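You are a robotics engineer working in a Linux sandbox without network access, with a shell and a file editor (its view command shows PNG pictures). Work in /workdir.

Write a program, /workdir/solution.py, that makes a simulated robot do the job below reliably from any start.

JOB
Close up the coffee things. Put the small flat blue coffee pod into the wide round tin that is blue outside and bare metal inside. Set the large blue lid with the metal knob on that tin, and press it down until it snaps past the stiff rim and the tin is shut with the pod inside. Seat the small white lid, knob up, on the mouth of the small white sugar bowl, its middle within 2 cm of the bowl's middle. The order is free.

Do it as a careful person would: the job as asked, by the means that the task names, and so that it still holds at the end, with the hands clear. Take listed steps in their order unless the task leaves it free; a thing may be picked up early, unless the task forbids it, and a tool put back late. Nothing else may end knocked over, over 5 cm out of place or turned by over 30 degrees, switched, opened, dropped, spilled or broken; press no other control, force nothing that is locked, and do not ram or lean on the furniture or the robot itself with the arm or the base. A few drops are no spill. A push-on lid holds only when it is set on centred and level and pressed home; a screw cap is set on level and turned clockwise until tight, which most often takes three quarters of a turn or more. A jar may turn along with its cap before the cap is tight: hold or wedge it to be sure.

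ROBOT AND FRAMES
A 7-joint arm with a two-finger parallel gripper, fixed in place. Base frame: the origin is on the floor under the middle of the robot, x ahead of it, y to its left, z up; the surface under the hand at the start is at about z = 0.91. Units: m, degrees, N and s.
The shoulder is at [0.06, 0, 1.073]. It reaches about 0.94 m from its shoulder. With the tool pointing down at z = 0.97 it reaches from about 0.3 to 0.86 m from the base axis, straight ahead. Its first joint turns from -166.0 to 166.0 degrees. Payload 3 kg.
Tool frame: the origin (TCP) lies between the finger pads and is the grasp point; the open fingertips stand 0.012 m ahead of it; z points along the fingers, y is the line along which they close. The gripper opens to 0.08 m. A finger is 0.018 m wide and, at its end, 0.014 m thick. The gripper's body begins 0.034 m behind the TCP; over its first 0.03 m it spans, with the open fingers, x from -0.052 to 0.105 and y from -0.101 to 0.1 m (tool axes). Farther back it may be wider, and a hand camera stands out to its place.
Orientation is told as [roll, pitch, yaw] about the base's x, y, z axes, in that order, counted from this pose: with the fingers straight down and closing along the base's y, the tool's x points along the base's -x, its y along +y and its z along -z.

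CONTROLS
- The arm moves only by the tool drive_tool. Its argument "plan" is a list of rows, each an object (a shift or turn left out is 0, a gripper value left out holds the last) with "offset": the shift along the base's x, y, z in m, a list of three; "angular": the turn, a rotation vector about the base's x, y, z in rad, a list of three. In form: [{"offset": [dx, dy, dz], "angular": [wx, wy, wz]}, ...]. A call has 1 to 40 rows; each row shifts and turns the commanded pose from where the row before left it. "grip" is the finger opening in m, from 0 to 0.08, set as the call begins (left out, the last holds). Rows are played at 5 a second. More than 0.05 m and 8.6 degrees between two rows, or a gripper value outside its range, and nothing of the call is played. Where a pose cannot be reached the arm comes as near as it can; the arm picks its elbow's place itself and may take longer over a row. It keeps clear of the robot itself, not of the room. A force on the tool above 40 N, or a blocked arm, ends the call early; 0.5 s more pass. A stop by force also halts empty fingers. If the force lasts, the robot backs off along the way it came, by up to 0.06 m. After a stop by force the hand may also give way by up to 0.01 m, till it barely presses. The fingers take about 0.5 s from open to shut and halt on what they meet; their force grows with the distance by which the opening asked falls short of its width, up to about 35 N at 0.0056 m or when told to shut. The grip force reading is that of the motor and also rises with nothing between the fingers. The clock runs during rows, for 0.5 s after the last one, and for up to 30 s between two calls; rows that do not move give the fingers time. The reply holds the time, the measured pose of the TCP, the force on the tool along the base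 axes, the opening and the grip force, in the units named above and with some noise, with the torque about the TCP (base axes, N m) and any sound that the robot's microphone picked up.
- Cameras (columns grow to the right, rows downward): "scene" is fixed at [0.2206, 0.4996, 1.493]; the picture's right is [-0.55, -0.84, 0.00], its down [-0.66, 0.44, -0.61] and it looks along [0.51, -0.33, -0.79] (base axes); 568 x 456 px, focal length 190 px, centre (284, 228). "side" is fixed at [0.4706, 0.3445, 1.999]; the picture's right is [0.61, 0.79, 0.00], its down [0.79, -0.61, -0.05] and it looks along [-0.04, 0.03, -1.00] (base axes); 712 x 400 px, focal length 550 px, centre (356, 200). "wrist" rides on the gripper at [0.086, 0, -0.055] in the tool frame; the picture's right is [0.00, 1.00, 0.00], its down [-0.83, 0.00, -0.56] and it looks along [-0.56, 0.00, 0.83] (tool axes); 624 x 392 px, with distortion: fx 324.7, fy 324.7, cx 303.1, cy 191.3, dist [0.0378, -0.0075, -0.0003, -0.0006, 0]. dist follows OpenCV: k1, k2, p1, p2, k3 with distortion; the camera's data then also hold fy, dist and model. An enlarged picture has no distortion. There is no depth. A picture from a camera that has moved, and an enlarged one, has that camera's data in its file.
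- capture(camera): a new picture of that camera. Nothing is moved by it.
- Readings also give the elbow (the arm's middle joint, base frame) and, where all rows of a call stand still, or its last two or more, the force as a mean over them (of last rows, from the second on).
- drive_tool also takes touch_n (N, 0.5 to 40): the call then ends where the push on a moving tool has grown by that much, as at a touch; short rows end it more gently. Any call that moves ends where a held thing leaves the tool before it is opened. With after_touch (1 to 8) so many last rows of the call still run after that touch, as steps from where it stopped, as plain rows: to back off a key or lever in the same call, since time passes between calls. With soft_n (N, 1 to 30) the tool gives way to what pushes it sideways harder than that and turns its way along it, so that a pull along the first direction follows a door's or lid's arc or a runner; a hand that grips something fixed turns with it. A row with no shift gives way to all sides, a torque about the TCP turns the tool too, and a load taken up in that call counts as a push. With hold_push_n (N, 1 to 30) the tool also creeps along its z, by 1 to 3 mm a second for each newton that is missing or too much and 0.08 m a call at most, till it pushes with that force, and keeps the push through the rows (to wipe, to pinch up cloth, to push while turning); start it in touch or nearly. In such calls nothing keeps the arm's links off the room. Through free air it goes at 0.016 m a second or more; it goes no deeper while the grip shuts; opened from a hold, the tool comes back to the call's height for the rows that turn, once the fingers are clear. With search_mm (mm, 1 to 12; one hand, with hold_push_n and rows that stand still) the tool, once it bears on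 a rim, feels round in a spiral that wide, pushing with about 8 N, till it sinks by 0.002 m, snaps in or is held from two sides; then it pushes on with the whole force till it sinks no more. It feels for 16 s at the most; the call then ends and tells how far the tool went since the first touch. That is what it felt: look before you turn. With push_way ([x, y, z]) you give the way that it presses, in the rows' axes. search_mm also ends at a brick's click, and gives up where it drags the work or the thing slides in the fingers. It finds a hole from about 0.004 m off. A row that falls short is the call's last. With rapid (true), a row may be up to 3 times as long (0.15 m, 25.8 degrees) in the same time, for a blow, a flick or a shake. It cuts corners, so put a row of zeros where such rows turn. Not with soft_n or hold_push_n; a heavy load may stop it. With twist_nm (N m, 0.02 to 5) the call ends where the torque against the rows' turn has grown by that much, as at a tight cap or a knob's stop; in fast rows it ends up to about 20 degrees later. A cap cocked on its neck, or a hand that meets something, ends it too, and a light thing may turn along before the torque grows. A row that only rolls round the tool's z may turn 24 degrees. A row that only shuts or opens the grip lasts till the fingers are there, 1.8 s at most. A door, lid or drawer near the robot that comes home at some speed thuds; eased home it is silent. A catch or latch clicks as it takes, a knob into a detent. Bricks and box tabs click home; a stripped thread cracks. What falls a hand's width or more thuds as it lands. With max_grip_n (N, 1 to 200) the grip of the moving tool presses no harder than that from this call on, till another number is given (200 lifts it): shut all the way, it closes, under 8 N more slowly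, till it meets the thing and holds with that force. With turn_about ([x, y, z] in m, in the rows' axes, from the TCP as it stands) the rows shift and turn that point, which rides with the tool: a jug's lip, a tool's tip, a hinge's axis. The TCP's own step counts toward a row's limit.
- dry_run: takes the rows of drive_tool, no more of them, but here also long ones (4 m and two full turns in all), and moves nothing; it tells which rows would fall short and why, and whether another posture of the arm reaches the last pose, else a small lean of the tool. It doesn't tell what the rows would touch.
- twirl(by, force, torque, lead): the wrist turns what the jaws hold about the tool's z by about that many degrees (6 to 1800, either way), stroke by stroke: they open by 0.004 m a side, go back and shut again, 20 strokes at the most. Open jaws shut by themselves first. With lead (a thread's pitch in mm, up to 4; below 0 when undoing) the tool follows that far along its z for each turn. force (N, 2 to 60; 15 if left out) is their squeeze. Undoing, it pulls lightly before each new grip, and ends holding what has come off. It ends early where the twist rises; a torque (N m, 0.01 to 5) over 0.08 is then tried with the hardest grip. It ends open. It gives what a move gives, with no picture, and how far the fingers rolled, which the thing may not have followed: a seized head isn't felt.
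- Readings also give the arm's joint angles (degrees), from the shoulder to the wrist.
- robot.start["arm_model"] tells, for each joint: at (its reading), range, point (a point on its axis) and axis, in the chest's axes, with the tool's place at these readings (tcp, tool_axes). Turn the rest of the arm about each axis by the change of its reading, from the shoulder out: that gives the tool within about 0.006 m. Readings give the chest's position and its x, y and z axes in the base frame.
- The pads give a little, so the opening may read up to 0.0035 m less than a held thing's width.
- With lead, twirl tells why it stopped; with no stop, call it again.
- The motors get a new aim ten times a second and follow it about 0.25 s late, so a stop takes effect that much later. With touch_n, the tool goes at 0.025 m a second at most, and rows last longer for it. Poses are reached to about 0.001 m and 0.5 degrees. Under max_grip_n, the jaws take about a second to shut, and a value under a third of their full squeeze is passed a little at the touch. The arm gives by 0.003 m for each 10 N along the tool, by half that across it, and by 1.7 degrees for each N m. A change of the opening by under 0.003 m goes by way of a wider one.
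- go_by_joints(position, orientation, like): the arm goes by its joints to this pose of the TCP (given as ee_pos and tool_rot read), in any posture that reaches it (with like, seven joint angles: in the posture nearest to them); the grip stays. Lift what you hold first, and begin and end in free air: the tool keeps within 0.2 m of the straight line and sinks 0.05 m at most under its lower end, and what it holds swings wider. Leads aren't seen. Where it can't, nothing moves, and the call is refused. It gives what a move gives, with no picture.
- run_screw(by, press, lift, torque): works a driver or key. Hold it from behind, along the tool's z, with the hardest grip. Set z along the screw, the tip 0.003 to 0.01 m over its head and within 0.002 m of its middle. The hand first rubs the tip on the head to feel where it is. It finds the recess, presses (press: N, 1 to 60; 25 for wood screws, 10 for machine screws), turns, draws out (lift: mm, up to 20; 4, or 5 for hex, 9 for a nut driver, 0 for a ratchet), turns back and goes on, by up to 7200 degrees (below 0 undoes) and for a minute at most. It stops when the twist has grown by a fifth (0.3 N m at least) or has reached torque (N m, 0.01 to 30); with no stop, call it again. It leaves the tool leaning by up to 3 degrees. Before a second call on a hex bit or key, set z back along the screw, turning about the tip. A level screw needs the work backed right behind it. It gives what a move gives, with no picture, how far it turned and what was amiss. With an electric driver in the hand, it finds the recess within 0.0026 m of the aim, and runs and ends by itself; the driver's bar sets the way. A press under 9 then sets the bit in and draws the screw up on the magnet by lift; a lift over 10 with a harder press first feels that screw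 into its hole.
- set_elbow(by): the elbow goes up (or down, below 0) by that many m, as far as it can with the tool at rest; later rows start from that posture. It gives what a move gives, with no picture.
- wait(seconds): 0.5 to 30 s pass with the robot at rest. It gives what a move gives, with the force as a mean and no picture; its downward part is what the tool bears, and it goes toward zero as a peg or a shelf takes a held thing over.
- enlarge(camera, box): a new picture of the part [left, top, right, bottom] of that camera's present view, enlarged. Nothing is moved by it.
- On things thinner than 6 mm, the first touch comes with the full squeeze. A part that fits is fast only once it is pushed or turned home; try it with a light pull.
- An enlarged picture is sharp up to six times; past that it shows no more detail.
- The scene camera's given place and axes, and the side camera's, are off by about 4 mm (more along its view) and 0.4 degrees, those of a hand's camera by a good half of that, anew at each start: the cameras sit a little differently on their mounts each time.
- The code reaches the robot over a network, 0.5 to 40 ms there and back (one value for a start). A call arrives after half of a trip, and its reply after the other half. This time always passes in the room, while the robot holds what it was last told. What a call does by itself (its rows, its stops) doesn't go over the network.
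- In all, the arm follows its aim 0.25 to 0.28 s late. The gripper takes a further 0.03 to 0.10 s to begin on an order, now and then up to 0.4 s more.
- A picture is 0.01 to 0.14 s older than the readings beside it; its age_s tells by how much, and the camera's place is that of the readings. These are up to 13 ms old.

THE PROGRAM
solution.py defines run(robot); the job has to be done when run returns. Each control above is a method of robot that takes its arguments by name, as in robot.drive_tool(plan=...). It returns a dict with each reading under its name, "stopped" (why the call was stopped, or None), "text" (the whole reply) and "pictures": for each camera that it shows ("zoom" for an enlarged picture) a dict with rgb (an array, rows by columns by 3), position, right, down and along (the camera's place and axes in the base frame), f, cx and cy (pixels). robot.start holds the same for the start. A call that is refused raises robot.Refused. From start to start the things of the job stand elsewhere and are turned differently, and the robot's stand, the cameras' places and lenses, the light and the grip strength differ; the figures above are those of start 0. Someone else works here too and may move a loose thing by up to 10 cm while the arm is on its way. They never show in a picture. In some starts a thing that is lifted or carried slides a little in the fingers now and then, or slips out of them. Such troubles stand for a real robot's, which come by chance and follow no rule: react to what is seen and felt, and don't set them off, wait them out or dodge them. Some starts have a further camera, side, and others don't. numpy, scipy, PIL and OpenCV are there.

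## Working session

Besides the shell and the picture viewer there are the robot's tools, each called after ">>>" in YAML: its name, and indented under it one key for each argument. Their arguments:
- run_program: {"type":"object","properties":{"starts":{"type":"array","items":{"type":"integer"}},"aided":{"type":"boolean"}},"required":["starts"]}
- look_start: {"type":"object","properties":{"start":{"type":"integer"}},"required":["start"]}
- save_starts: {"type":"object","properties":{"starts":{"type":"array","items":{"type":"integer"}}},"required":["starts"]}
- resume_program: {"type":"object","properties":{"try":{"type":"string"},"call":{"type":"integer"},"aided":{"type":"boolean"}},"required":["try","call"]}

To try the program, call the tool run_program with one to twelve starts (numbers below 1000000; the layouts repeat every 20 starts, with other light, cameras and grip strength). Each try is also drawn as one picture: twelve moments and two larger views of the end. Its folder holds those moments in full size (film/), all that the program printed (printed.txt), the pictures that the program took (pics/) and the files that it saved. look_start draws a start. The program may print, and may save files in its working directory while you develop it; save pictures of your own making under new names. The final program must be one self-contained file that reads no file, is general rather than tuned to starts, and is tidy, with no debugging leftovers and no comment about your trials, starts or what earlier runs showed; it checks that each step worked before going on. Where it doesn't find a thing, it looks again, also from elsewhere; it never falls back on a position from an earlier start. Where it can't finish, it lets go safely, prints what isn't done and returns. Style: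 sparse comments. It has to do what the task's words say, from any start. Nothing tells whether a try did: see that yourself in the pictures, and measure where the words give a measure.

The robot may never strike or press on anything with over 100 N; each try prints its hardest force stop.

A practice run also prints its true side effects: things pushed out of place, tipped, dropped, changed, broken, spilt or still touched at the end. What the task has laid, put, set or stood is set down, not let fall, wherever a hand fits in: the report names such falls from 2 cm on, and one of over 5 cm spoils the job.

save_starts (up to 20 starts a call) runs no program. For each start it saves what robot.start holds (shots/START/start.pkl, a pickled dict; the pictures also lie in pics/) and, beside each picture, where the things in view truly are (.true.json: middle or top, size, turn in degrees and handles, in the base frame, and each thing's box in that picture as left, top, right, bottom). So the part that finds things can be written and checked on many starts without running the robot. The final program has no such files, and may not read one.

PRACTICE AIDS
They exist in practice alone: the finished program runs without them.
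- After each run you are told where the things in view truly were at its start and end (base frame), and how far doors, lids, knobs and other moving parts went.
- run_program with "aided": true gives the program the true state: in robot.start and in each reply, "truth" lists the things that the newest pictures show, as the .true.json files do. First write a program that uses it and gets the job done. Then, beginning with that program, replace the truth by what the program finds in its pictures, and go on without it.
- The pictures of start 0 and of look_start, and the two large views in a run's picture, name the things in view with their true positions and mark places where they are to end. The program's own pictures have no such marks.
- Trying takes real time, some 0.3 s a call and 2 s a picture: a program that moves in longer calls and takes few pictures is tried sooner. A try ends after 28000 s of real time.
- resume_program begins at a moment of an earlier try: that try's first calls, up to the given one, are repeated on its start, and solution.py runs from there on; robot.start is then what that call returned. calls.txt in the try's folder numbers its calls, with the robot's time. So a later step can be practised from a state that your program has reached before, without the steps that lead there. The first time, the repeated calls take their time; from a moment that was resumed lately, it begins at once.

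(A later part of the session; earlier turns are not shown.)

```bash
cd /workdir && cat build.sh && wc -l src/*.py && cat src/a_vision.py
```

```text
#!/bin/bash
# build.sh final | dev [noside]
cd /workdir; cat src/a_vision.py src/b_arm.py src/c_job.py > solution.py
if [ "$1" != final ]; then printf "\n_NOSIDE = %s\n" $([ "$2" = noside ] && echo True || echo False) >> solution.py; cat src/z_dev.py >> solution.py; fi
python3 -c "import solution"
  210 src/a_vision.py
  130 src/b_arm.py
  487 src/c_job.py
   55 src/z_dev.py
  882 total
"""Puts the pod into the tin, snaps the blue lid on the tin and seats the sugar bowl's lid."""
from dataclasses import dataclass

import cv2
import numpy as np
from scipy.optimize import least_squares
from scipy.spatial.transform import Rotation

UP = np.array([0.0, 0.0, 1.0])
TURN = np.linspace(0, 2 * np.pi, 72, endpoint=False)
RING = np.c_[np.cos(TURN), np.sin(TURN), 0 * TURN]

POD, TIN, BLUE_LID, BOWL, WHITE_LID = "pod", "tin", "blue lid", "bowl", "white lid"

# The circles that bound each round thing in a picture: (radius, height over its foot).
OUTLINE = {
    POD: [(0.0217, 0.003), (0.0220, 0.005), (0.0190, 0.0095)],
    TIN: [(0.0978, 0.0015), (0.0983, 0.0842)],
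    BLUE_LID: [(0.0997, 0.0), (0.1000, 0.0132), (0.0991, 0.0152)],
    BOWL: [(0.0299, 0.001), (0.0434, 0.028), (0.0446, 0.035), (0.0393, 0.0645)],
    WHITE_LID: [(0.0394, 0.0076), (0.0391, 0.0095)],
}
RADIUS = {POD: 0.021, TIN: 0.098, BLUE_LID: 0.101, BOWL: 0.045, WHITE_LID: 0.039}
HEIGHT = {POD: 0.010, TIN: 0.085, BLUE_LID: 0.034, BOWL: 0.065, WHITE_LID: 0.036}

# The ways in which a fit may change a pose, each row as long as a likely change.
ANY_POSE = np.diag([0.05, 0.05, 0.02, 0.2, 0.2])
ANY_HEIGHT, ON_LEVEL = ANY_POSE[:3], ANY_POSE[:2]


def upright(tilt):
    return Rotation.from_rotvec([tilt[0], tilt[1], 0.0]).as_matrix()


def placed(points, pose):
    """Points of a thing whose pose is its foot's x, y, z and its tilts about x and y."""
    return points @ upright(pose[3:]).T + pose[:3]


class View:
    """A picture with its camera; mount is a shift and turn that corrects the camera's place."""

    def __init__(self, picture, mount=None, hidden=()):
        self.mount = np.zeros(6) if mount is None else mount
        self.origin = np.asarray(picture["position"], float)
        self.axes = np.array([picture[k] for k in ("right", "down", "along")], float)
        self.focal = np.array([picture["f"], picture.get("fy", picture["f"])], float)
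        self.centre = np.array([picture["cx"], picture["cy"]], float) - 0.5
        self.dist = np.asarray(picture.get("dist", np.zeros(5)), float)
        self.rgb = cv2.GaussianBlur(np.asarray(picture["rgb"], np.float32), (0, 0), 0.7)
        self.open = np.ones(self.rgb.shape[:2], np.float32)
        for corners in hidden:
            cv2.fillConvexPoly(self.open, cv2.convexHull(self.project(corners).astype(np.int32)), 0)

    def local(self, points, mount=None):
        mount = self.mount if mount is None else mount
        local = (points - self.origin) @ self.axes.T
        return local + mount[:3] + np.cross(mount[3:], local)

    def project(self, points, mount=None):
        local = self.local(points, mount)
        depth = np.maximum(local[..., 2], 1e-3)
        x, y = local[..., 0] / depth, local[..., 1] / depth
        k1, k2, p1, p2, k3 = self.dist
        r2 = np.minimum(x * x + y * y, 2.5)
        gain, skew = 1 + r2 * (k1 + r2 * (k2 + r2 * k3)), 2 * np.clip(p1 * y + p2 * x, -0.05, 0.05)
        flat = np.stack([x * (gain + skew) + p2 * r2, y * (gain + skew) + p1 * r2], -1)
        return np.clip(flat * self.focal + self.centre, -9999, 9999)

    def sample(self, pixels):
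        """Colours at a table of pixels, and whether each is in open view."""
        pixels = pixels.astype(np.float32)
        return (cv2.remap(self.rgb, pixels, None, cv2.INTER_LINEAR),
                cv2.remap(self.open, pixels, None, cv2.INTER_LINEAR) > 0.99)

    def scale(self, point):
        return self.focal[0] / max(self.local(point)[2], 0.02)


def warmth(rgb):
    """About 0.5 on wood, 0 on white or metal and -0.4 on blue."""
    return (rgb[..., 0] - rgb[..., 2]) / (rgb[..., 0] + rgb[..., 2] + 12)


def silhouette(view, kind, pose):
    """The thing's points that bound it in the view, their pixels and outward directions."""
    points = np.array([RING * r + UP * h for r, h in OUTLINE[kind]])
    pixels = view.project(placed(points, pose))
    along = (np.roll(pixels, -1, 1) - np.roll(pixels, 1, 1)).reshape(-1, 2)
    pixels = pixels.reshape(-1, 2)
    hull = cv2.convexHull(pixels.astype(np.float32), returnPoints=False)[:, 0]
    out = along[hull, ::-1] * [1, -1] / (np.linalg.norm(along[hull], axis=1, keepdims=True) + 1e-9)
    out *= np.sign(np.sum(out * (pixels[hull] - pixels.mean(0)), 1, keepdims=True))
    return points.reshape(-1, 3)[hull], pixels[hull], out


@dataclass
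class Edges:
    """Points of a thing's outline and the pixels at which a view shows them."""
    view: View
    points: np.ndarray
    pixels: np.ndarray
    out: np.ndarray
    in_view: int
    in_all: int

    def misfit(self, pose, mount=None):
        return np.sum((self.view.project(placed(self.points, pose), mount) - self.pixels) * self.out, 1)


@dataclass
class Sighting:
    pose: np.ndarray
    match: float
    shown: float


def trace(view, kind, pose, reach):
    points, pixels, out = silhouette(view, kind, pose)
    steps = np.arange(-reach - 3, reach + 3.01, 0.5)
    rgb, seen = view.sample(pixels[:, None] + steps[:, None] * out[:, None])
    warm = cv2.blur(warmth(rgb), (3, 1))
    inner, outer = warm[:, 2:-10], warm[:, 10:-2]
    chroma = cv2.GaussianBlur(rgb[..., 0] - rgb[..., 2], (7, 1), 1.2)
    slope = chroma[:, 2:] - chroma[:, :-2]
    before, here, after = slope[:, 4:-6], slope[:, 5:-5], slope[:, 6:-4]
    peak = (here >= before) & (here > after) & seen[:, :-12] & seen[:, 12:]
    merit = np.where(peak & (inner < 0.3) & (outer - inner > 0.1), here, 0)
    merit = merit / (1 + (steps[6:-6] / reach) ** 2)
    at = np.arange(len(points)), merit.argmax(1)
    shift = steps[6:-6][at[1]] + 0.25 * (after - before)[at] / np.maximum((2 * here - before - after)[at], 1e-6)
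    found = merit[at] > 0
    return Edges(view, points[found], (pixels + shift[:, None] * out)[found], out[found],
                 int(seen[:, len(steps) // 2].sum()), len(points))


def fit(views, kind, guess, slack=0.012, freedom=ON_LEVEL):
    """Lays the thing's outline on the edges within slack of the guess."""
    pose, change = np.array(guess, float), np.zeros(len(freedom))
    for share in (1, 0.5, 0.2, 0):
        reach = np.clip(share * slack * views[0].scale(pose[:3]), 2.5, 40)
        edges = [trace(view, kind, pose, reach) for view in views]
        if sum(len(e.points) for e in edges) < 8:
            return Sighting(pose, 0.0, sum(e.in_view for e in edges) / sum(e.in_all for e in edges))

        def misfit(trial):
            return np.concatenate([e.misfit(trial) for e in edges])

        error = misfit(pose)
        slopes = np.array([misfit(pose + d) - error for d in 1e-3 * freedom]).T / 1e-3
        for spread in reach * np.array([1, 0.5, 0.25, 0.2]):
            weighted = slopes.T / (1 + (error / spread) ** 2) ** 2
            change -= np.linalg.solve(weighted @ slopes + np.eye(len(change)), weighted @ error + change)
            pose = guess + change @ freedom
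            error = misfit(pose)
    in_view = max(sum(e.in_view for e in edges), 1)
    on_edge = np.sum(np.abs(error) < max(1.0, 0.0012 * views[0].scale(pose[:3])))
    return Sighting(pose, min(on_edge / in_view, 1.0), in_view / sum(e.in_all for e in edges))


def has_colour(kind, rgb):
    warm = warmth(rgb)
    return warm < -0.06 if kind in (POD, BLUE_LID) else (warm > -0.12) & (warm < 0.26)


def looks_right(view, kind, pose):
    radius, height = OUTLINE[kind][-1]
    rings = np.array([RING * radius * share + UP * height for share in (0.45, 0.6, 0.72, 0.92, 1.35)])
    rgb, seen = view.sample(view.project(placed(rings, pose)))
    if seen.sum(1).min() < 8:
        return False
    if has_colour(kind, rgb[:4][seen[:4]]).mean() < {POD: 0.35, BLUE_LID: 0.6}.get(kind, 0.8):
        return False
    middle, rim, around = rgb[1:3, :, 1][seen[1:3]], rgb[3, :, 1][seen[3]], np.median(rgb[4, :, 1][seen[4]])
    if kind == TIN:
        return np.percentile(rim, 25) < 1.2 * around
    if kind == BOWL:
        return np.percentile(middle, 35) < 0.85 * np.median(rim)
    if kind == WHITE_LID:
        return np.percentile(middle, 35) > 0.85 * np.median(rim) and np.median(rim) > 0.9 * around
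    return True


def candidates(view, kind, level, centre, span, count=4):
    """Places on a level where a disc of the thing's size and colour shows."""
    radius, height = OUTLINE[kind][-1] if kind == TIN else max(OUTLINE[kind])
    cell = radius / 6
    ticks = np.arange(-span - 2 * radius, span + 2 * radius, cell)
    x, y = np.meshgrid(centre[0] + ticks, centre[1] + ticks)
    rgb, seen = view.sample(view.project(np.stack([x, y, 0 * x + level + height], -1)))
    layers = np.dstack([has_colour(kind, rgb) & seen, seen]).astype(np.float32)
    apart = np.hypot(*np.mgrid[-10:11, -10:11])
    inside, outside = (cv2.filter2D(layers, -1, np.float32(m / m.sum()))
                       for m in (apart < 5.5, (apart > 6.8) & (apart < 9.5)))
    score = inside[..., 0] / (inside[..., 1] + 0.1) - (outside[..., 0] + 0.05) / (outside[..., 1] + 0.05)
    score[np.hypot(x - centre[0], y - centre[1]) > span] = 0
    for _ in range(count):
        at = np.unravel_index(score.argmax(), score.shape)
        if score[at] < 0.22:
            return
        yield np.array([x[at], y[at], level, 0, 0])
        score[np.hypot(x - x[at], y - y[at]) < 1.5 * radius] = 0


def detect(view, kind, level, centre, span, freedom=ON_LEVEL):
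    """The best sighting of the thing standing on a level within span of centre, if any."""
    found = [fit([view], kind, guess, 0.3 * RADIUS[kind] + 0.002, freedom)
             for guess in candidates(view, kind, level, centre, span)]
    found = [s for s in found if s.match > 0.45 and s.match * s.shown > 0.3 and looks_right(view, kind, s.pose)]
    return max(found, key=lambda s: s.match * (1 + s.shown), default=None)
```

```bash
cd /workdir && cat src/b_arm.py
```

```text
class Trouble(Exception):
    """A step did not work."""


def tool_axes(pose):
    """A tool pose is x, y, z, roll, pitch, yaw."""
    return Rotation.from_euler("xyz", pose[3:], degrees=True).as_matrix() @ np.diag([-1.0, 1.0, -1.0])


def on_tool(points, pose):
    return points @ tool_axes(pose).T + pose[:3]


def bearing(point):
    return np.degrees(np.arctan2(point[1], point[0]))


def apart(a, b):
    return np.linalg.norm(np.asarray(a)[..., :2] - np.asarray(b)[..., :2], axis=-1)


def at_height(pose, z):
    return np.r_[pose[:2], z, pose[3:]]


def backed_off(pose, gap):
    return np.r_[on_tool(-gap * UP, pose), pose[3:]]


class Arm:
    REST = {"offset": [0.0, 0.0, 0.0]}

    def __init__(self, robot):
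        self.robot, self.reading = robot, robot.start
        self.held_width = None
        self.snapped = False

    @property
    def pose(self):
        pose = np.r_[self.reading["ee_pos"], self.reading["tool_rot"]]
        least = bearing(pose) - 135  # yaw counts on through the wrist's range, without a jump
        pose[5] = (pose[5] - least) % 360 + least
        return pose

    @property
    def width(self):
        return self.reading["grip_width"]

    def call(self, control, **arguments):
        try:
            self.reading = getattr(self.robot, control)(**arguments)
        except self.robot.Refused as refusal:
            raise Trouble(f"{control} was refused: {refusal}") from refusal
        heard = str(self.reading.get("heard", ""))
        if "snap" in heard or "pop" in heard:
            self.snapped = heard.rfind("snap") > heard.rfind("pop")
        if self.held_width and self.width < 0.7 * self.held_width:
            self.held_width = None
            raise Trouble("it slipped out of the fingers")

    def rows(self, path, step):
        rows, here = [], self.pose
        for there in path:
            count = max(np.linalg.norm(there[:3] - here[:3]) / step, np.abs(there[3:] - here[3:]).sum() / 8, 1)
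            for pose in np.linspace(here, there, int(np.ceil(count)) + 1)[1:]:
                turn = Rotation.from_matrix(tool_axes(pose) @ tool_axes(here).T).as_rotvec()
                rows.append({"offset": (pose[:3] - here[:3]).tolist(), "angular": turn.tolist()})
                here = pose
        return rows

    def reaches(self, path):
        rows, here = [], self.pose
        for pose in path:
            turn = Rotation.from_matrix(tool_axes(pose) @ tool_axes(here).T).as_rotvec()
            rows.append({"offset": (pose[:3] - here[:3]).tolist(), "angular": turn.tolist()})
            here = pose
        try:
            return "every row is in reach" in self.robot.dry_run(plan=rows)["text"]
        except self.robot.Refused:
            return False

    def play(self, rows, **options):
        """Plays rows and tells whether a touch ended them."""
        for first in range(0, len(rows), 40):
            self.call("drive_tool", plan=rows[first:first + 40], **options)
            stopped = self.reading["stopped"]
            if stopped and "as much as was asked" in stopped:
                return True
            if stopped:
                raise Trouble(stopped)
            if "out of reach" in self.reading["text"]:
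                raise Trouble("the arm fell short")
        return False

    def move(self, path, step=0.045, **options):
        if self.play(self.rows(path, step), **options):
            raise Trouble("the hand met something")

    def feel(self, pose, force=3.0, step=0.002):
        return self.play(self.rows([pose], step), touch_n=force)

    def settle(self, pose, within=0.0004):
        for _ in range(6):
            error = pose[:3] - self.pose[:3]
            if np.abs(error).max() < within:
                return
            self.move([np.r_[self.pose[:3] + 0.8 * error, self.pose[3:]]], 0.004)

    def rise(self, z):
        if self.pose[2] < z - 0.003:
            self.move([at_height(self.pose, z)], 0.03)

    def grip(self, width):
        self.held_width = None
        self.play([self.REST] * 3, grip=float(min(width, 0.08)))

    def swing(self, goal, clear):
        """A path round the base to the goal that crosses at or above the clear height."""
        ends = [at_height(p, max(p[2], clear)) for p in (self.pose, goal)]
        count = max(apart(*ends) / 0.085, np.abs(ends[1] - ends[0])[3:].sum() / 23, 1)
        path = np.linspace(*ends, int(np.ceil(count)) + 1)
        radius, angle = np.linspace(*[(np.hypot(*p[:2]), np.radians(bearing(p))) for p in ends], len(path)).T
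        path[:, 0], path[:, 1] = radius * np.cos(angle), radius * np.sin(angle)
        return list(path[int(self.pose[2] > clear - 0.005):]) + ([goal] if goal[2] < clear else [])

    def raise_elbow(self):
        if abs(self.reading["joint angles"][2]) > 25:
            self.call("set_elbow", by=0.15)
```

```bash
cd /workdir && cat src/c_job.py && cat src/z_dev.py
```

```text
FINGERTIP = 0.012
PALM = 0.034
GRIP_HEIGHT = {POD: 0.0128, BLUE_LID: 0.032, WHITE_LID: 0.033}
GRIP_WIDTH = {POD: 0.041, BLUE_LID: 0.020, WHITE_LID: 0.019}
SEAT = {POD: 0.004, BLUE_LID: 0.070, WHITE_LID: 0.058}  # foot over the counter, once in place
VESSEL = {POD: TIN, BLUE_LID: TIN, WHITE_LID: BOWL}
LOOK_FROM = {POD: 0.23, TIN: 0.33, BLUE_LID: 0.28, BOWL: 0.22, WHITE_LID: 0.22}

# The underside of the gripper's body and of its camera, in the tool frame.
HAND = np.array([(x, y, -PALM) for x in (-0.03, 0, 0.03) for y in np.linspace(-0.103, 0.103, 11)]
                + [(x, y, -0.044) for x in (0.06, 0.085, 0.11) for y in (-0.022, 0, 0.022)])


def finger_corners(width, side, pad=0.004):
    return np.array([(x, side * (width / 2 + y), z) for x in (-0.009 - pad, 0.009 + pad)
                     for y, z in ((-pad, FINGERTIP + pad), (0.014 + pad, FINGERTIP + pad),
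                                  (-pad, -0.04), (0.03 + pad, -0.04))])


class Eyes:
    """Finds the things and keeps their poses."""

    def __init__(self, robot, arm):
        self.robot, self.arm = robot, arm
        self.level = 0.91
        self.mount = np.zeros(6)
        self.height_doubt = 0.03
        self.poses = {}
        self.last_view = None
        pictures = robot.start["pictures"]
        self.fixed = {name: View(picture) for name, picture in pictures.items() if name != "wrist"}
        wrist, axes = pictures["wrist"], tool_axes(arm.pose)
        self.camera = (wrist["position"] - arm.pose[:3]) @ axes
        self.gaze = (0.99 * np.asarray(wrist["along"]) - 0.14 * np.asarray(wrist["down"])) @ axes

    @property
    def clear(self):
        return self.level + 0.135

    def look(self, hidden=()):
        fingers = [on_tool(finger_corners(self.arm.width, side), self.arm.pose) for side in (-1, 1)]
        picture = self.robot.capture(camera="wrist")["pictures"]["wrist"]
        self.last_view = View(picture, self.mount, fingers + list(hidden))
        return self.last_view

    def look_at(self, point, distance, turn=0.0, pitch=15.0):
        """Aims the hand camera at a point, as steeply as the arm's reach allows."""
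        self.arm.raise_elbow()
        for lean in (0, 10, 20, 30, 40, -12):
            pose = np.array([0, 0, 0, -lean * np.sin(np.radians(turn)), pitch - lean * np.cos(np.radians(turn)),
                             bearing(point) + turn])
            pose[:3] = point[:3] - on_tool(self.camera + distance * self.gaze, pose)
            path = self.arm.swing(at_height(pose, max(pose[2], self.clear)), self.clear)
            if self.arm.reaches(path):
                self.arm.move(path + [path[-1]], grip=0.08)
                return self.look()
        return None

    def look_at_thing(self, kind, pose, turn=0.0, pitch=15.0):
        return self.look_at(pose[:3] + UP * HEIGHT[kind] / 2, LOOK_FROM[kind], turn, pitch)

    def best_place(self, views, kind, centre=(0.06, 0.0), span=0.9):
        found = [s for s in (detect(view, kind, self.level, centre, span) for view in views) if s]
        return max(found, key=lambda s: s.match).pose if found else None

    def fixed_views(self, centre, span):
        """Enlarged pictures of a part of the counter from the cameras in the room."""
        views = []
        for name, view in self.fixed.items():
            pixels = view.project(RING * span + np.r_[centre[:2], self.level])
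            size = view.open.shape[::-1]
            low, high = np.clip(pixels.min(0) - 15, 0, size), np.clip(pixels.max(0) + 15, 0, size)
            if min(high - low) > 30:
                box = [int(v) for v in (*low, *high)]
                views.append(View(self.robot.enlarge(camera=name, box=box)["pictures"]["zoom"]))
        return views

    def middle(self):
        return np.median(list(self.poses.values()), 0) if self.poses else self.arm.pose

    def refresh(self, kinds):
        """Takes note of things that the room's cameras show in a new place."""
        views = self.fixed_views(self.middle(), 0.5)
        for kind in kinds:
            pose = self.best_place(views, kind, self.poses[kind], 0.15)
            if pose is not None and apart(pose, self.poses[kind]) > 0.03:
                self.poses[kind] = pose

    def leads(self, kind):
        """Places where the thing may be, from ever wider searches."""
        if kind in self.poses:
            yield self.poses[kind]
        centre = self.poses.get(kind, self.middle())
        for span in (0.3, 0.6):
            yield self.best_place(self.fixed_views(centre, span), kind, centre, span)
        for turn in (0, 35, -35, 70, -70, -105):
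            angle = np.radians(np.clip(bearing(centre) + turn, -80, 80))
            for radius, pitch in ((0.45, 15), (0.72, 0)):
                point = np.array([radius * np.cos(angle), radius * np.sin(angle), self.level])
                view = self.look_at(point, 0.47, pitch=pitch)
                if view:
                    yield self.best_place([view], kind)

    def recognise(self, view, kind, near):
        """The pose of the thing, if the view shows it standing on the counter."""
        seen = detect(view, kind, self.level, near, 0.2, ANY_HEIGHT)
        if not seen or abs(seen.pose[2] - self.level) > self.height_doubt * (2.5 if kind == POD else 1):
            return None
        ray = seen.pose[:3] + UP * max(OUTLINE[kind])[1] - view.origin
        return np.r_[seen.pose[:3] + ray * (self.level - seen.pose[2]) / ray[2], 0, 0]

    def locate(self, kind):
        for pose in self.leads(kind):
            for _ in range(3):
                view = None if pose is None else self.look_at_thing(kind, pose)
                if view is None:
                    break
                aim, pose = pose, self.recognise(view, kind, pose)
                if pose is not None and apart(aim, pose) < 0.035:
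                    self.poses[kind] = pose
                    return pose
        raise Trouble(f"the {kind} is not to be found")

    def survey(self):
        for kind in OUTLINE:
            pose = self.best_place(self.fixed.values(), kind)
            if pose is not None:
                self.poses[kind] = pose
        views = []
        for kind in (TIN, BLUE_LID, POD, BOWL, WHITE_LID):
            try:
                self.locate(kind)
                views.append(self.last_view)
                last = kind
            except Trouble as trouble:
                self.poses.pop(kind, None)
                print(trouble)
        if not views:
            raise Trouble("none of the things is to be found")
        for _ in range(2):
            for turn, pitch in ((-85, -10), (0, -15), (85, -10), (175, 15)):
                views.append(self.look_at_thing(last, self.poses[last], turn, pitch))
            if self.calibrate([view for view in views if view]):
                return
            self.locate(last)
            views = [self.last_view]
        raise Trouble("the hand camera's views do not agree")

    def calibrate(self, views):
        """Finds the hand camera's mounting error and the counter's height from views on all sides."""
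        starts, edges = [], []
        for kind, pose in self.poses.items():
            seen = [(view, fit([view], kind, pose, freedom=ANY_HEIGHT)) for view in views]
            seen = [(view, s) for view, s in seen if s.match > 0.6 and s.shown > 0.5
                    and np.linalg.norm(s.pose - pose) < 0.025 and looks_right(view, kind, s.pose)]
            if len(seen) > 1:
                edges += [(len(starts), trace(view, kind, s.pose, 2.5)) for view, s in seen]
                starts.append(pose[:2])
        if len({id(e.view) for _, e in edges}) < 4:
            return False

        def misfits(x):
            places = x[7:].reshape(-1, 3)
            return [e.misfit(np.r_[places[i, :2], x[6], 0, 0], x[:6]) + 100 * places[i, 2] for i, e in edges]

        def residuals(x):
            return np.concatenate(misfits(x) + [x[:6] / 0.004, x[9::3] / 0.001])

        start = np.r_[self.mount, self.level, np.c_[starts, np.zeros(len(starts))].ravel()]
        x = least_squares(residuals, start, loss="soft_l1", f_scale=0.5, x_scale=1e-3, max_nfev=25).x
        if np.percentile([np.median(np.abs(m)) for m in misfits(x)], 75) > 0.8:
            return False
        self.mount, self.level, self.height_doubt = x[:6], x[6], 0.008
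        for pose in self.poses.values():
            pose[2] = self.level
        return True


class Job:
    def __init__(self, robot):
        self.arm = Arm(robot)
        self.eyes = Eyes(robot, self.arm)
        self.poses = self.eyes.poses
        self.done = set()
        self.counter = None
        self.in_hand = None
        self.grip_view = None
        self.grip_bias = None

    def begin(self):
        self.eyes.survey()
        rims = np.vstack([RING[:, :2] * RADIUS[kind] + pose[:2] for kind, pose in self.poses.items()])
        self.counter = cv2.convexHull(rims.astype(np.float32))

    def others(self, kind):
        """Place, radius and top of each thing that may be in the way."""
        return [(pose, RADIUS[k], pose[2] + HEIGHT[k]) for k, pose in self.poses.items() if k != kind]

    def off_counter(self, places, margin):
        """How far places lie outside the stretch of counter that the things stood on."""
        inside = [cv2.pointPolygonTest(self.counter, (float(x), float(y)), True) for x, y in places]
        return np.maximum(margin - np.array(inside), 0)

    def room(self, points, kind):
        gaps = [np.maximum(apart(points, pose) - radius, points[:, 2] - top).min()
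                for pose, radius, top in self.others(kind)]
        return min(gaps, default=1.0)

    def grasps(self, kind, opening):
        """Tool poses that grip the thing, the roomiest and plainest first."""
        thing = self.poses[kind]
        centre = placed(UP * GRIP_HEIGHT[kind], thing)
        hand = np.vstack([HAND] + [finger_corners(opening, side, 0) for side in (-1, 1)])
        ranked = []
        for turn in range(-90, 181, 10):
            yaw = bearing(centre) + turn
            normal = Rotation.from_euler("z", -yaw, degrees=True).apply(upright(thing[3:])[:, 2])
            pose = np.r_[centre, np.degrees([-np.arcsin(normal[1]), np.arctan2(normal[0], normal[2])]), yaw]
            ranked.append((abs(turn) / 20000 - min(self.room(on_tool(hand, pose), kind), 0.025), turn, pose))
        return [pose for _, _, pose in sorted(ranked)]

    def approach(self, kind):
        """Brings the open fingers round the thing, watching that it stays where it was."""
        arm, eyes = self.arm, self.eyes
        opening = GRIP_WIDTH[kind] + 0.022
        for grasp in self.grasps(kind, opening):
            path = arm.swing(backed_off(grasp, 0.07), eyes.clear)
            if arm.reaches(path + [grasp]):
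                break
        else:
            raise Trouble(f"the {kind} is out of reach")
        arm.move(path + [path[-1]], grip=opening)
        for gap in (0.005, None):
            seen = fit([eyes.look()], kind, self.poses[kind], 0.006)
            if seen.match < 0.35 or apart(seen.pose, self.poses[kind]) > 0.004:
                raise Trouble(f"the {kind} is no longer where it was")
            if gap:
                arm.move([backed_off(grasp, gap)], 0.005, touch_n=5)
                arm.settle(backed_off(grasp, gap), 0.0006)
        return grasp

    def pick(self, kind):
        arm, eyes = self.arm, self.eyes
        eyes.locate(kind)
        grasp = self.approach(kind)
        if kind == POD:
            # The flat pod needs the fingertips right down at the counter, but not pressing on it.
            if not arm.feel(backed_off(grasp, -0.005), step=0.001):
                raise Trouble("the counter is not under the pod")
            arm.settle(np.r_[arm.pose[:2], arm.pose[2] + 0.0007], 0.0004)
        else:
            arm.move([grasp], 0.002, touch_n=5)
            arm.settle(grasp, 0.0006)
        arm.grip(0.0)
        if abs(arm.width - GRIP_WIDTH[kind]) > 0.004:
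            raise Trouble(f"the fingers missed the {kind}")
        arm.held_width = arm.width
        self.in_hand = (self.poses[kind][:3] - arm.pose[:3]) @ tool_axes(arm.pose) * [1, 0, 1]
        self.grip_view = eyes.look()
        if kind != POD:
            self.grip_bias = self.lid_shift(self.grip_view, kind)
        arm.move([backed_off(arm.pose, 0.02)], 0.01)

    def pod_slide(self):
        """How far the pod has slid in the fingers since they closed."""
        before, now = self.grip_view, self.eyes.look()
        top = on_tool(self.in_hand - UP * HEIGHT[POD], self.arm.pose)
        (u, v), scale = now.project(top).astype(int), now.scale(top)
        wide, high, play = (int(scale * size) for size in (0.012, 0.009, 0.012))
        patch = before.rgb[v - high:v + high, u - wide:u + wide]
        around = now.rgb[v - high - play:v + high + 4, u - wide - 6:u + wide + 6]
        _, likeness, _, (_, row) = cv2.minMaxLoc(cv2.matchTemplate(around, patch, cv2.TM_CCOEFF_NORMED))
        return (play - row) / (0.85 * scale) if likeness > 0.3 else 0.0

    def held_pose(self, slide=0.0, swing=0.0):
        """The pose of a held thing that has slid along the fingers and swung between them."""
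        axes = tool_axes(self.arm.pose) @ Rotation.from_rotvec([0, swing, 0]).as_matrix()
        lean = np.cross(UP, -axes[:, 2])[:2]
        lean *= 1 / np.sinc(np.arccos(np.clip(-axes[2, 2], -1, 1)) / np.pi)
        return np.r_[self.arm.pose[:3] + axes @ (self.in_hand + slide * UP), lean]

    def lid_shift(self, view, kind):
        """A held lid's slide and swing as a view shows them."""
        plain, likely = self.held_pose(), np.array([0.005, 0.05])
        freedom = np.array([self.held_pose(*change) - plain for change in np.diag(likely)])
        seen = max((fit([view], kind, plain + lower * freedom[0], 0.007, freedom) for lower in (0, 1.5)),
                   key=lambda s: s.match)
        if seen.match < 0.25:
            return None
        return likely * np.linalg.lstsq(freedom.T, seen.pose - plain, rcond=None)[0]

    def held_lid(self, kind):
        shift = self.lid_shift(self.eyes.look(), kind)
        if shift is None:
            return self.held_pose()
        return self.held_pose(*(shift if self.grip_bias is None else shift - self.grip_bias))

    def route(self, kind, goal):
        """A low path for a held thing that goes round other things where it can, else over them."""
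        start = self.arm.pose
        share = np.linspace(0, 1, int(apart(start, goal) / 0.025) + 2)[:, None]
        way = goal[:2] - start[:2]
        across = np.array([-way[1], way[0]]) / (np.linalg.norm(way) + 1e-6)
        others = self.others(kind)

        def bent(bend):
            return start[:2] + share * way + bend * np.sin(np.pi * share) * across

        def cost(bend):
            places = bent(bend)
            over = sum(np.clip(radius + RADIUS[kind] + 0.03 - apart(places, pose), 0, 0.05).sum()
                       for pose, radius, _ in others if apart(pose, goal) > radius)
            cramped = np.maximum(0.34 - np.hypot(*places.T), 0).sum()
            return abs(bend) / 4 + over + 2 * self.off_counter(places, 0.015).sum() + 2 * cramped

        places = bent(min(np.linspace(-0.14, 0.14, 15), key=cost))
        hang = self.in_hand[2]
        z = np.full(len(places), self.eyes.level + hang + 0.025)
        for pose, radius, top in others:
            gap = apart(places, pose) - radius
            z = np.maximum(z, np.where(gap < RADIUS[kind] + 0.02, top + hang + 0.022, 0))
            z = np.maximum(z, np.where(gap < 0.125, top - PALM + 0.015, 0))
        z = np.max([z, np.r_[z[1:], goal[2]], np.r_[z[0], z[:-1]]], 0)
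        return list(np.c_[places, z, 0 * places, start[5] + share * (goal[5] - start[5])])

    def let_go(self, kind):
        self.arm.grip(GRIP_WIDTH[kind] + (0.008 if kind == POD else 0.02))

    def put_down(self, kind):
        """Sets the held thing on a free part of the counter close by."""
        arm = self.arm
        places = arm.pose[:2] + np.mgrid[-0.36:0.37:0.015, -0.36:0.37:0.015].reshape(2, -1).T
        cost = apart(places, arm.pose) + 10 * self.off_counter(places, RADIUS[kind])
        cost += 10 * np.maximum(np.abs(np.hypot(*places.T) - 0.59) - 0.21, 0)
        for pose, radius, _ in self.others(kind):
            cost += 30 * np.maximum(radius + max(RADIUS[kind] + 0.025, 0.07) - apart(places, pose), 0)
        place, z = places[cost.argmin()], self.eyes.level + self.in_hand[2]
        goal = np.r_[place, z + 0.02, 0, 0, arm.pose[5] + bearing(place) - bearing(arm.pose)]
        arm.move(self.route(kind, goal), 0.03)
        if not arm.feel(at_height(goal, z - 0.008), step=0.003) or arm.pose[2] > z + 0.02:
            raise Trouble(f"there is no room to put the {kind} down")
        self.poses[kind] = np.r_[place, self.eyes.level, 0, 0]
        self.let_go(kind)

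    def dips(self):
        """Tool poses low in the tin. The hand is wider than the tin, so it leans and dips one end in."""
        tin = self.poses[TIN]
        first = 1 if bearing(self.poses.get(BLUE_LID, tin)) < bearing(tin) else -1
        for turn in (20, 40, 0, 60, 80):
            for side in (first, -first):
                yaw = bearing(tin) - side * turn
                offset = Rotation.from_euler("z", yaw, degrees=True).apply([-0.012, side * 0.040, 0.034])
                yield np.r_[tin[:3] + offset, side * 22, 8, yaw]

    def pod_in_tin(self):
        tin = self.poses[TIN]
        view = self.eyes.look()
        floor = np.array([RING * r for r in np.arange(0.003, 0.095, 0.002)])
        rgb, seen = view.sample(view.project(placed(floor + UP * HEIGHT[POD], tin)))
        area = np.sum((has_colour(POD, rgb) & seen) * np.linalg.norm(floor, axis=2)) * 0.002 * TURN[1]
        return area > 0.15 * np.pi * RADIUS[POD] ** 2

    def stow_pod(self, patient):
        arm, eyes = self.arm, self.eyes
        tin = eyes.locate(TIN)
        for dip in self.dips():
            over = at_height(dip, eyes.clear)
            if arm.reaches(arm.swing(over, eyes.clear) + [dip]):
                break
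        else:
            raise Trouble("the tin is out of reach")
        self.pick(POD)
        path = self.route(POD, over)
        low = next(i for i, pose in enumerate(path) if pose[2] > tin[2] + HEIGHT[TIN])
        if low:
            arm.move(path[:low], 0.04)
        if patient and self.pod_slide() > 0.002:
            raise Trouble("the pod has slid in the fingers")
        for pose, share in zip(path[low:], np.linspace(0, 1, len(path) - low)):
            pose[3:5] = share * over[3:5]
            pose[2] = max(pose[2], over[2] - 0.015 * (1 - share))
        arm.move(path[low:], 0.045)
        seen = fit([eyes.look()], TIN, tin, 0.008)
        if seen.match < 0.3 or apart(seen.pose, tin) > 0.004:
            raise Trouble("the tin is no longer where it was")
        arm.move([at_height(dip, dip[2] + 0.025)], 0.03)
        if arm.feel(dip, step=0.005) and arm.pose[2] > dip[2] + 0.015:
            raise Trouble("the hand does not get into the tin")
        self.let_go(POD)
        arm.move([over, over], 0.02)
        self.poses[POD] = np.r_[dip[:2], tin[2] + SEAT[POD], 0, 0]
        if not self.pod_in_tin():
            raise Trouble("the pod does not show in the tin")

    def centre_lid(self, kind, foot):
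        """Moves the hand so that the held lid is level, with its foot at the given point."""
        arm = self.arm
        lid = self.held_lid(kind)
        undo = upright(-lid[3:])
        turned = undo @ tool_axes(arm.pose) @ np.diag([-1.0, 1.0, -1.0])
        goal = np.r_[foot + undo @ (arm.pose[:3] - lid[:3]),
                     Rotation.from_matrix(turned).as_euler("xyz", degrees=True)[:2], arm.pose[5]]
        arm.move([goal], 0.005, touch_n=4)
        arm.settle(goal)

    def carry_over(self, kind):
        vessel = self.poses[VESSEL[kind]]
        rim = vessel[:3] + UP * HEIGHT[VESSEL[kind]]
        turn = self.arm.pose[5] - bearing(self.arm.pose)
        for turn in (turn, 0, 90, -80, 170):
            path = self.route(kind, np.r_[rim + UP * (self.in_hand[2] + 0.022), 0, 0, bearing(rim) + turn])
            if self.arm.reaches(path + [backed_off(path[-1], -0.04)]):
                self.arm.move(path + [path[-1]], 0.035)
                return rim
        raise Trouble(f"the {VESSEL[kind]} is out of reach")

    def shut_tin(self, patient):
        arm, eyes = self.arm, self.eyes
        eyes.locate(TIN)
        self.pick(BLUE_LID)
        rim = self.carry_over(BLUE_LID)
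        home = eyes.level + SEAT[BLUE_LID]
        for _ in range(2):
            self.centre_lid(BLUE_LID, rim + 0.006 * UP)
            touched = arm.feel(at_height(arm.pose, arm.pose[2] - 0.028), force=4)
            lid = self.held_lid(BLUE_LID)
            if touched and lid[2] + RADIUS[BLUE_LID] * np.linalg.norm(lid[3:]) < rim[2] - 0.004:
                break
            arm.rise(arm.pose[2] + 0.035)
        else:
            raise Trouble("the blue lid does not go over the rim")
        self.poses[BLUE_LID] = np.r_[rim[:2], home, 0, 0]
        self.let_go(BLUE_LID)
        self.press_home()

    def press_home(self):
        """Presses with a fingertip on either side of the knob, so that rising cannot pull the lid."""
        arm, lid = self.arm, self.poses[BLUE_LID]
        shut = np.r_[lid[:2], lid[2] + 0.0186 + FINGERTIP, 0, 0, arm.pose[5]]
        arm.move([backed_off(shut, 0.012)], 0.01)
        for force in (18, 30):
            touched = arm.feel(backed_off(shut, -0.03), force)
            proud = arm.pose[2] - shut[2]
            arm.move([backed_off(shut, 0.012)], 0.01)
            if touched and arm.snapped and abs(proud) < 0.003:
                return
        raise Trouble("the blue lid has not snapped shut")

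    def cover_bowl(self, patient):
        arm, eyes = self.arm, self.eyes
        bowl = eyes.locate(BOWL)
        self.pick(WHITE_LID)
        rim = self.carry_over(WHITE_LID)
        disc = np.vstack([RING * (RADIUS[WHITE_LID] + 0.002) + UP * h for h in (0, 0.012)])
        seen = fit([eyes.look([placed(disc, self.held_pose())])], BOWL, bowl, 0.006)
        if seen.match < 0.3 or apart(seen.pose, bowl) > 0.004:
            raise Trouble("the bowl is no longer where it was")
        self.centre_lid(WHITE_LID, rim + 0.006 * UP)
        if not arm.feel(at_height(arm.pose, arm.pose[2] - 0.02)):
            raise Trouble("the bowl does not take the white lid")
        self.poses[WHITE_LID] = np.r_[rim[:2], bowl[2] + SEAT[WHITE_LID], 0, 0]
        self.let_go(WHITE_LID)

    def recover(self, kind):
        """Frees the hand after a trouble and lifts it clear."""
        if self.arm.held_width:
            self.put_down(kind)
        elif self.arm.width < GRIP_WIDTH[kind] + 0.005:
            self.let_go(kind)
        self.arm.rise(self.eyes.clear)


def run(robot):
    job = Job(robot)
    job.begin()
    for kind, step in ((POD, job.stow_pod), (BLUE_LID, job.shut_tin), (WHITE_LID, job.cover_bowl)):
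        for attempt in range(4):
            try:
                step(attempt < 3)
                break
            except Trouble as trouble:
                print(f"{kind}: {trouble}")
                job.recover(kind)
    for kind in (WHITE_LID, BLUE_LID):
        job.eyes.look_at_thing(kind, job.poses[kind], pitch=25)


# ---- development wrapper
import pickle as _pk, time as _time, traceback as _tb
_N={'decaf pod':'pod','biscuit tin':'tin','lid':'blue lid','sugar bowl':'bowl','sugar bowl lid':'white lid'}
_T={}; _L=[]; _S={'t':0}
class _Spy:
    def __init__(s,r):
        s.r=r; s.start=dict(r.start); s.Refused=r.Refused; s.n=0; s.note(r.start)
        if _NOSIDE: s.start['pictures']={k:v for k,v in r.start['pictures'].items() if k!='side'}
    def note(s,o):
        for t in o.get('truth',[]):
            if t['name'] in _N: _T[_N[t['name']]]=t
    def __getattr__(s,name):
        def f(**kw):
            o=getattr(s.r,name)(**kw); s.n+=1; s.note(o)
            known=('text','pictures','truth','chest axes','chest position','elbow','joint angles',"joints allow a turn about the tool's z of",'time_s','ee_pos','tool_rot','wrist_force','mean force','torque','grip_width','grasp_force','stopped')
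            ex={k[:30]:str(v)[:110] for k,v in o.items() if k not in known}
            if 'ee_pos' in o:
                _S['t']=o['time_s']
                _L.append(f"  {s.n} {name[:5]} n{len(kw.get('plan',[]))} {({k:v for k,v in kw.items() if k!='plan'}) or ''} t{o['time_s']} {o['ee_pos']} {o['tool_rot']} F{o.get('mean force',o['wrist_force'])[2]} g{o['grip_width']} J{np.round(o['joint angles']).astype(int).tolist()} {ex or ''}".replace(', ',','))
            elif name!='dry_run' or 'every row' not in o['text']: _L.append(f"  {s.n} {name} {o['text'][:110] if name=='dry_run' else ''}")
            return o
        return f
def _r(v,k=4):
    if isinstance(v,np.ndarray): return np.round(v,k).tolist()
    if isinstance(v,Sighting): return (_r(v.pose),round(float(v.match),2),round(float(v.shown),2))
    if isinstance(v,(float,np.floating)): return round(float(v),k)
    return v if isinstance(v,(str,bool,int,np.bool_,type(None))) else '.'
def _err(kind,pose):
    if kind not in _T or pose is None: return ''
    return f"err{np.round((placed(UP*HEIGHT[kind]/2,pose)-_T[kind]['centre'])*1e3,1).tolist()} tilt {np.degrees(np.linalg.norm(pose[3:])):.1f}/{_T[kind].get('tilt')}"
def _wrap(cls,name):
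    f=getattr(cls,name,None)
    if f is None: return
    def g(self,*a,**k):
        try: o=f(self,*a,**k)
        except Trouble as e: _L.append(f"* t{_S['t']} {name}{[_r(x) for x in a]} TROUBLE {e}"); raise
        x=''
        if a and isinstance(a[0],str) and isinstance(o,np.ndarray) and len(o)==5: x=_err(a[0],o)
        if name=='calibrate': x=f'{_r(self.mount*1e3,1)} {self.level:.4f}'
        if name=='pod_slide' and POD in _T: x=f"true {self.arm.pose[2]-_T[POD]['centre'][2]+0.005-self.in_hand[2]:.4f}"
        if name in('centre_lid','let_go','stow_pod') and _T:
            kk=a[0] if name!='stow_pod' else POD; x=f"{[(_T[q]['centre'],_T[q].get('tilt')) for q in (kk,VESSEL[kk]) if q in _T]}"
        _L.append(f"* t{_S['t']} {name}{[_r(x) for x in a if isinstance(x,str)]} -> {_r(o)} {x}".replace(', ',',')); return o
    setattr(cls,name,g)
for _n in ('locate','calibrate','still_there','seated','lying'): _wrap(Eyes,_n)
for _n in ('pick','pod_slide','lid_shift','held_lid','pod_in_tin','centre_lid','let_go','stow_pod','shut_tin','press_home','cover_bowl','put_down','recover'): _wrap(Job,_n)
_run=run
def run(robot):
    t=_time.process_time()
    try: _run(_Spy(robot))
    except Exception: _L.append('* '+_tb.format_exc()); print(_tb.format_exc()[-600:])
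    _L.append(f'* cpu {_time.process_time()-t:.1f}')
    open('log.txt','w').write('\n'.join(_L)+'\n')
```

```bash
cd /workdir && grep -n "" runs/010_start10/log.txt | sed -n '100,150p' | cut -c1-260
```

```text
100:  94 drive n21 {'touch_n': 18} t92.0 [0.4407,0.5949,1.0128] [0.0,0.0,53.0] F1.3 g0.0396 J[46,32,15,83,-8,66,9] {'stopped in row 11': "the force on the tool changed by as much as was asked; the commanded pose now lies on the row's line,as far a"}
101:  95 drive n1  t92.7 [0.4407,0.5944,1.0214] [0.0,0.0,53.0] F0.4 g0.0396 J[46,31,15,82,-8,67,9] 
102:  96 drive n21 {'touch_n': 30} t96.2 [0.4397,0.5944,1.0128] [0.0,0.0,53.0] F2.7 g0.0396 J[46,32,15,83,-8,66,9] {'stopped in row 15': "the force on the tool changed by as much as was asked; the commanded pose now lies on the row's line,as far a"}
103:  97 drive n1  t96.9 [0.4387,0.595,1.0205] [0.0,0.0,53.0] F0.3 g0.0396 J[46,31,15,82,-8,67,9] 
104:* t96.9 press_home[] TROUBLE the blue lid has not snapped shut
105:* t96.9 shut_tin[True] TROUBLE the blue lid has not snapped shut
106:  98 drive n1  t97.7 [0.4386,0.5943,1.045] [0.0,-0.1,53.0] F0.0 g0.0396 J[46,30,15,81,-8,70,9] 
107:* t97.7 recover['blue lid'] -> None 
108:  99 dry_run would fall short: row 1 (row 1: the arm is stretched; short by 0.054 m and 5.0 degrees; no clear posture reach
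109:  101 drive n5 {'grip': 0.08} t99.4 [0.42,0.5642,1.1978] [0.3,5.4,54.0] F0.1 g0.0799 J[47,29,16,60,-7,98,7] 
110:  102 capture 
111:  103 enlarge 
112:  104 enlarge 
113:  105 enlarge 
114:  106 enlarge 
115:  108 drive n9 {'grip': 0.08} t102.0 [0.2527,0.3411,1.2965] [-0.2,14.7,53.5] F0.5 g0.0799 J[41,-18,15,102,5,111,2] 
116:  109 capture 
117:  111 drive n7 {'grip': 0.08} t104.0 [0.3554,0.4804,1.2737] [-0.1,0.3,53.3] F-0.8 g0.0799 J[41,3,18,86,-1,92,6] 
118:  112 capture 
119:  114 drive n9 {'grip': 0.08} t106.4 [0.0759,0.4212,1.2964] [0.1,14.9,80.1] F0.8 g0.0799 J[51,-14,30,96,7,111,1] 
120:  115 capture 
121:  116 set_e n0 {'by': 0.15} t107.3 [0.0762,0.4214,1.2963] [0.1,14.9,80.0] F-0.9 g0.0799 J[51,-14,30,96,7,111,1] {'out of reach,approached as fa': 'row 1'}
122:  118 drive n5 {'grip': 0.08} t108.8 [0.1033,0.5879,1.277] [0.0,0.3,79.8] F0.5 g0.0799 J[54,10,36,78,-6,95,10] 
123:  119 capture 
124:  120 set_e n0 {'by': 0.15} t109.7 [0.1033,0.5877,1.2774] [0.0,0.2,79.9] F-0.3 g0.0799 J[54,9,36,78,-6,94,9] {'out of reach,approached as fa': 'row 1'}
125:  122 drive n16 {'grip': 0.08} t113.7 [0.4065,0.1354,1.2956] [0.2,14.9,18.5] F-0.2 g0.0799 J[24,-21,-2,105,0,110,3] 
126:  123 capture 
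127:  125 drive n5 {'grip': 0.08} t115.3 [0.5652,0.1912,1.2756] [-0.1,0.3,18.6] F0.8 g0.0799 J[23,-2,-2,91,0,92,2] 
128:  126 capture 
129:  128 drive n16 {'grip': 0.08} t119.1 [0.0746,0.4184,1.2959] [0.1,14.7,80.3] F0.6 g0.0799 J[53,-15,28,97,7,111,1] 
130:  129 capture 
131:  130 set_e n0 {'by': 0.15} t120.0 [0.0751,0.4186,1.2958] [0.2,14.7,80.2] F0.0 g0.0799 J[53,-15,28,97,7,111,1] {'out of reach,approached as fa': 'row 1'}
132:  132 drive n7 {'grip': 0.08} t121.9 [0.1054,0.5874,1.2748] [-0.2,0.0,79.9] F-1.6 g0.0799 J[56,9,34,79,-5,94,9] 
133:  133 capture 
134:  134 set_e n0 {'by': 0.15} t122.8 [0.1054,0.5874,1.2748] [-0.2,-0.1,79.9] F-0.7 g0.0799 J[56,9,34,79,-5,94,9] {'out of reach,approached as fa': 'row 1'}
135:  136 drive n25 {'grip': 0.08} t128.3 [0.4074,-0.1211,1.2971] [0.1,14.9,-16.5] F0.2 g0.0799 J[6,-23,-19,105,-6,111,5] 
136:  137 capture 
137:  139 drive n7 {'grip': 0.08} t130.3 [0.5728,-0.1693,1.275] [-0.2,0.2,-16.3] F0.1 g0.0799 J[5,-2,-22,91,-1,91,-1] 
138:  140 capture 
139:  142 drive n11 {'grip': 0.08} t133.2 [0.2665,-0.3347,1.2958] [0.2,14.9,-51.5] F0.2 g0.0799 J[-11,-22,-36,101,-11,112,6] 
140:  143 capture 
141:  144 set_e n0 {'by': 0.15} t134.3 [0.2668,-0.3348,1.2956] [0.1,14.9,-51.4] F-0.3 g0.0799 J[-24,-19,-26,101,-8,111,2] {'out of reach,approached as fa': 'row 1'}
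142:  146 drive n5 {'grip': 0.08} t135.9 [0.3695,-0.4678,1.2761] [0.0,0.1,-51.5] F0.1 g0.0799 J[-25,2,-32,86,1,92,-6] 
143:  147 capture 
144:* t135.9 locate['tin'] TROUBLE the tin is not to be found
145:* t135.9 shut_tin[True] TROUBLE the tin is not to be found
146:* t135.9 recover['blue lid'] -> None 
147:  148 set_e n0 {'by': 0.15} t136.8 [0.3693,-0.468,1.277] [0.0,0.0,-51.6] F-0.6 g0.0799 J[-25,2,-32,86,1,92,-6] {'out of reach,approached as fa': 'row 1'}
148:  149 dry_run would fall short: row 11, 12, 13 (row 11: the arm is stretched; short by 0.045 m and 4.0 degrees; no clear pos
149:  151 drive n35 {'grip': 0.08} t144.3 [0.4203,0.5637,1.1977] [0.2,5.1,53.4] F0.5 g0.0799 J[43,29,22,60,-9,98,9] 
150:  152 capture 
```

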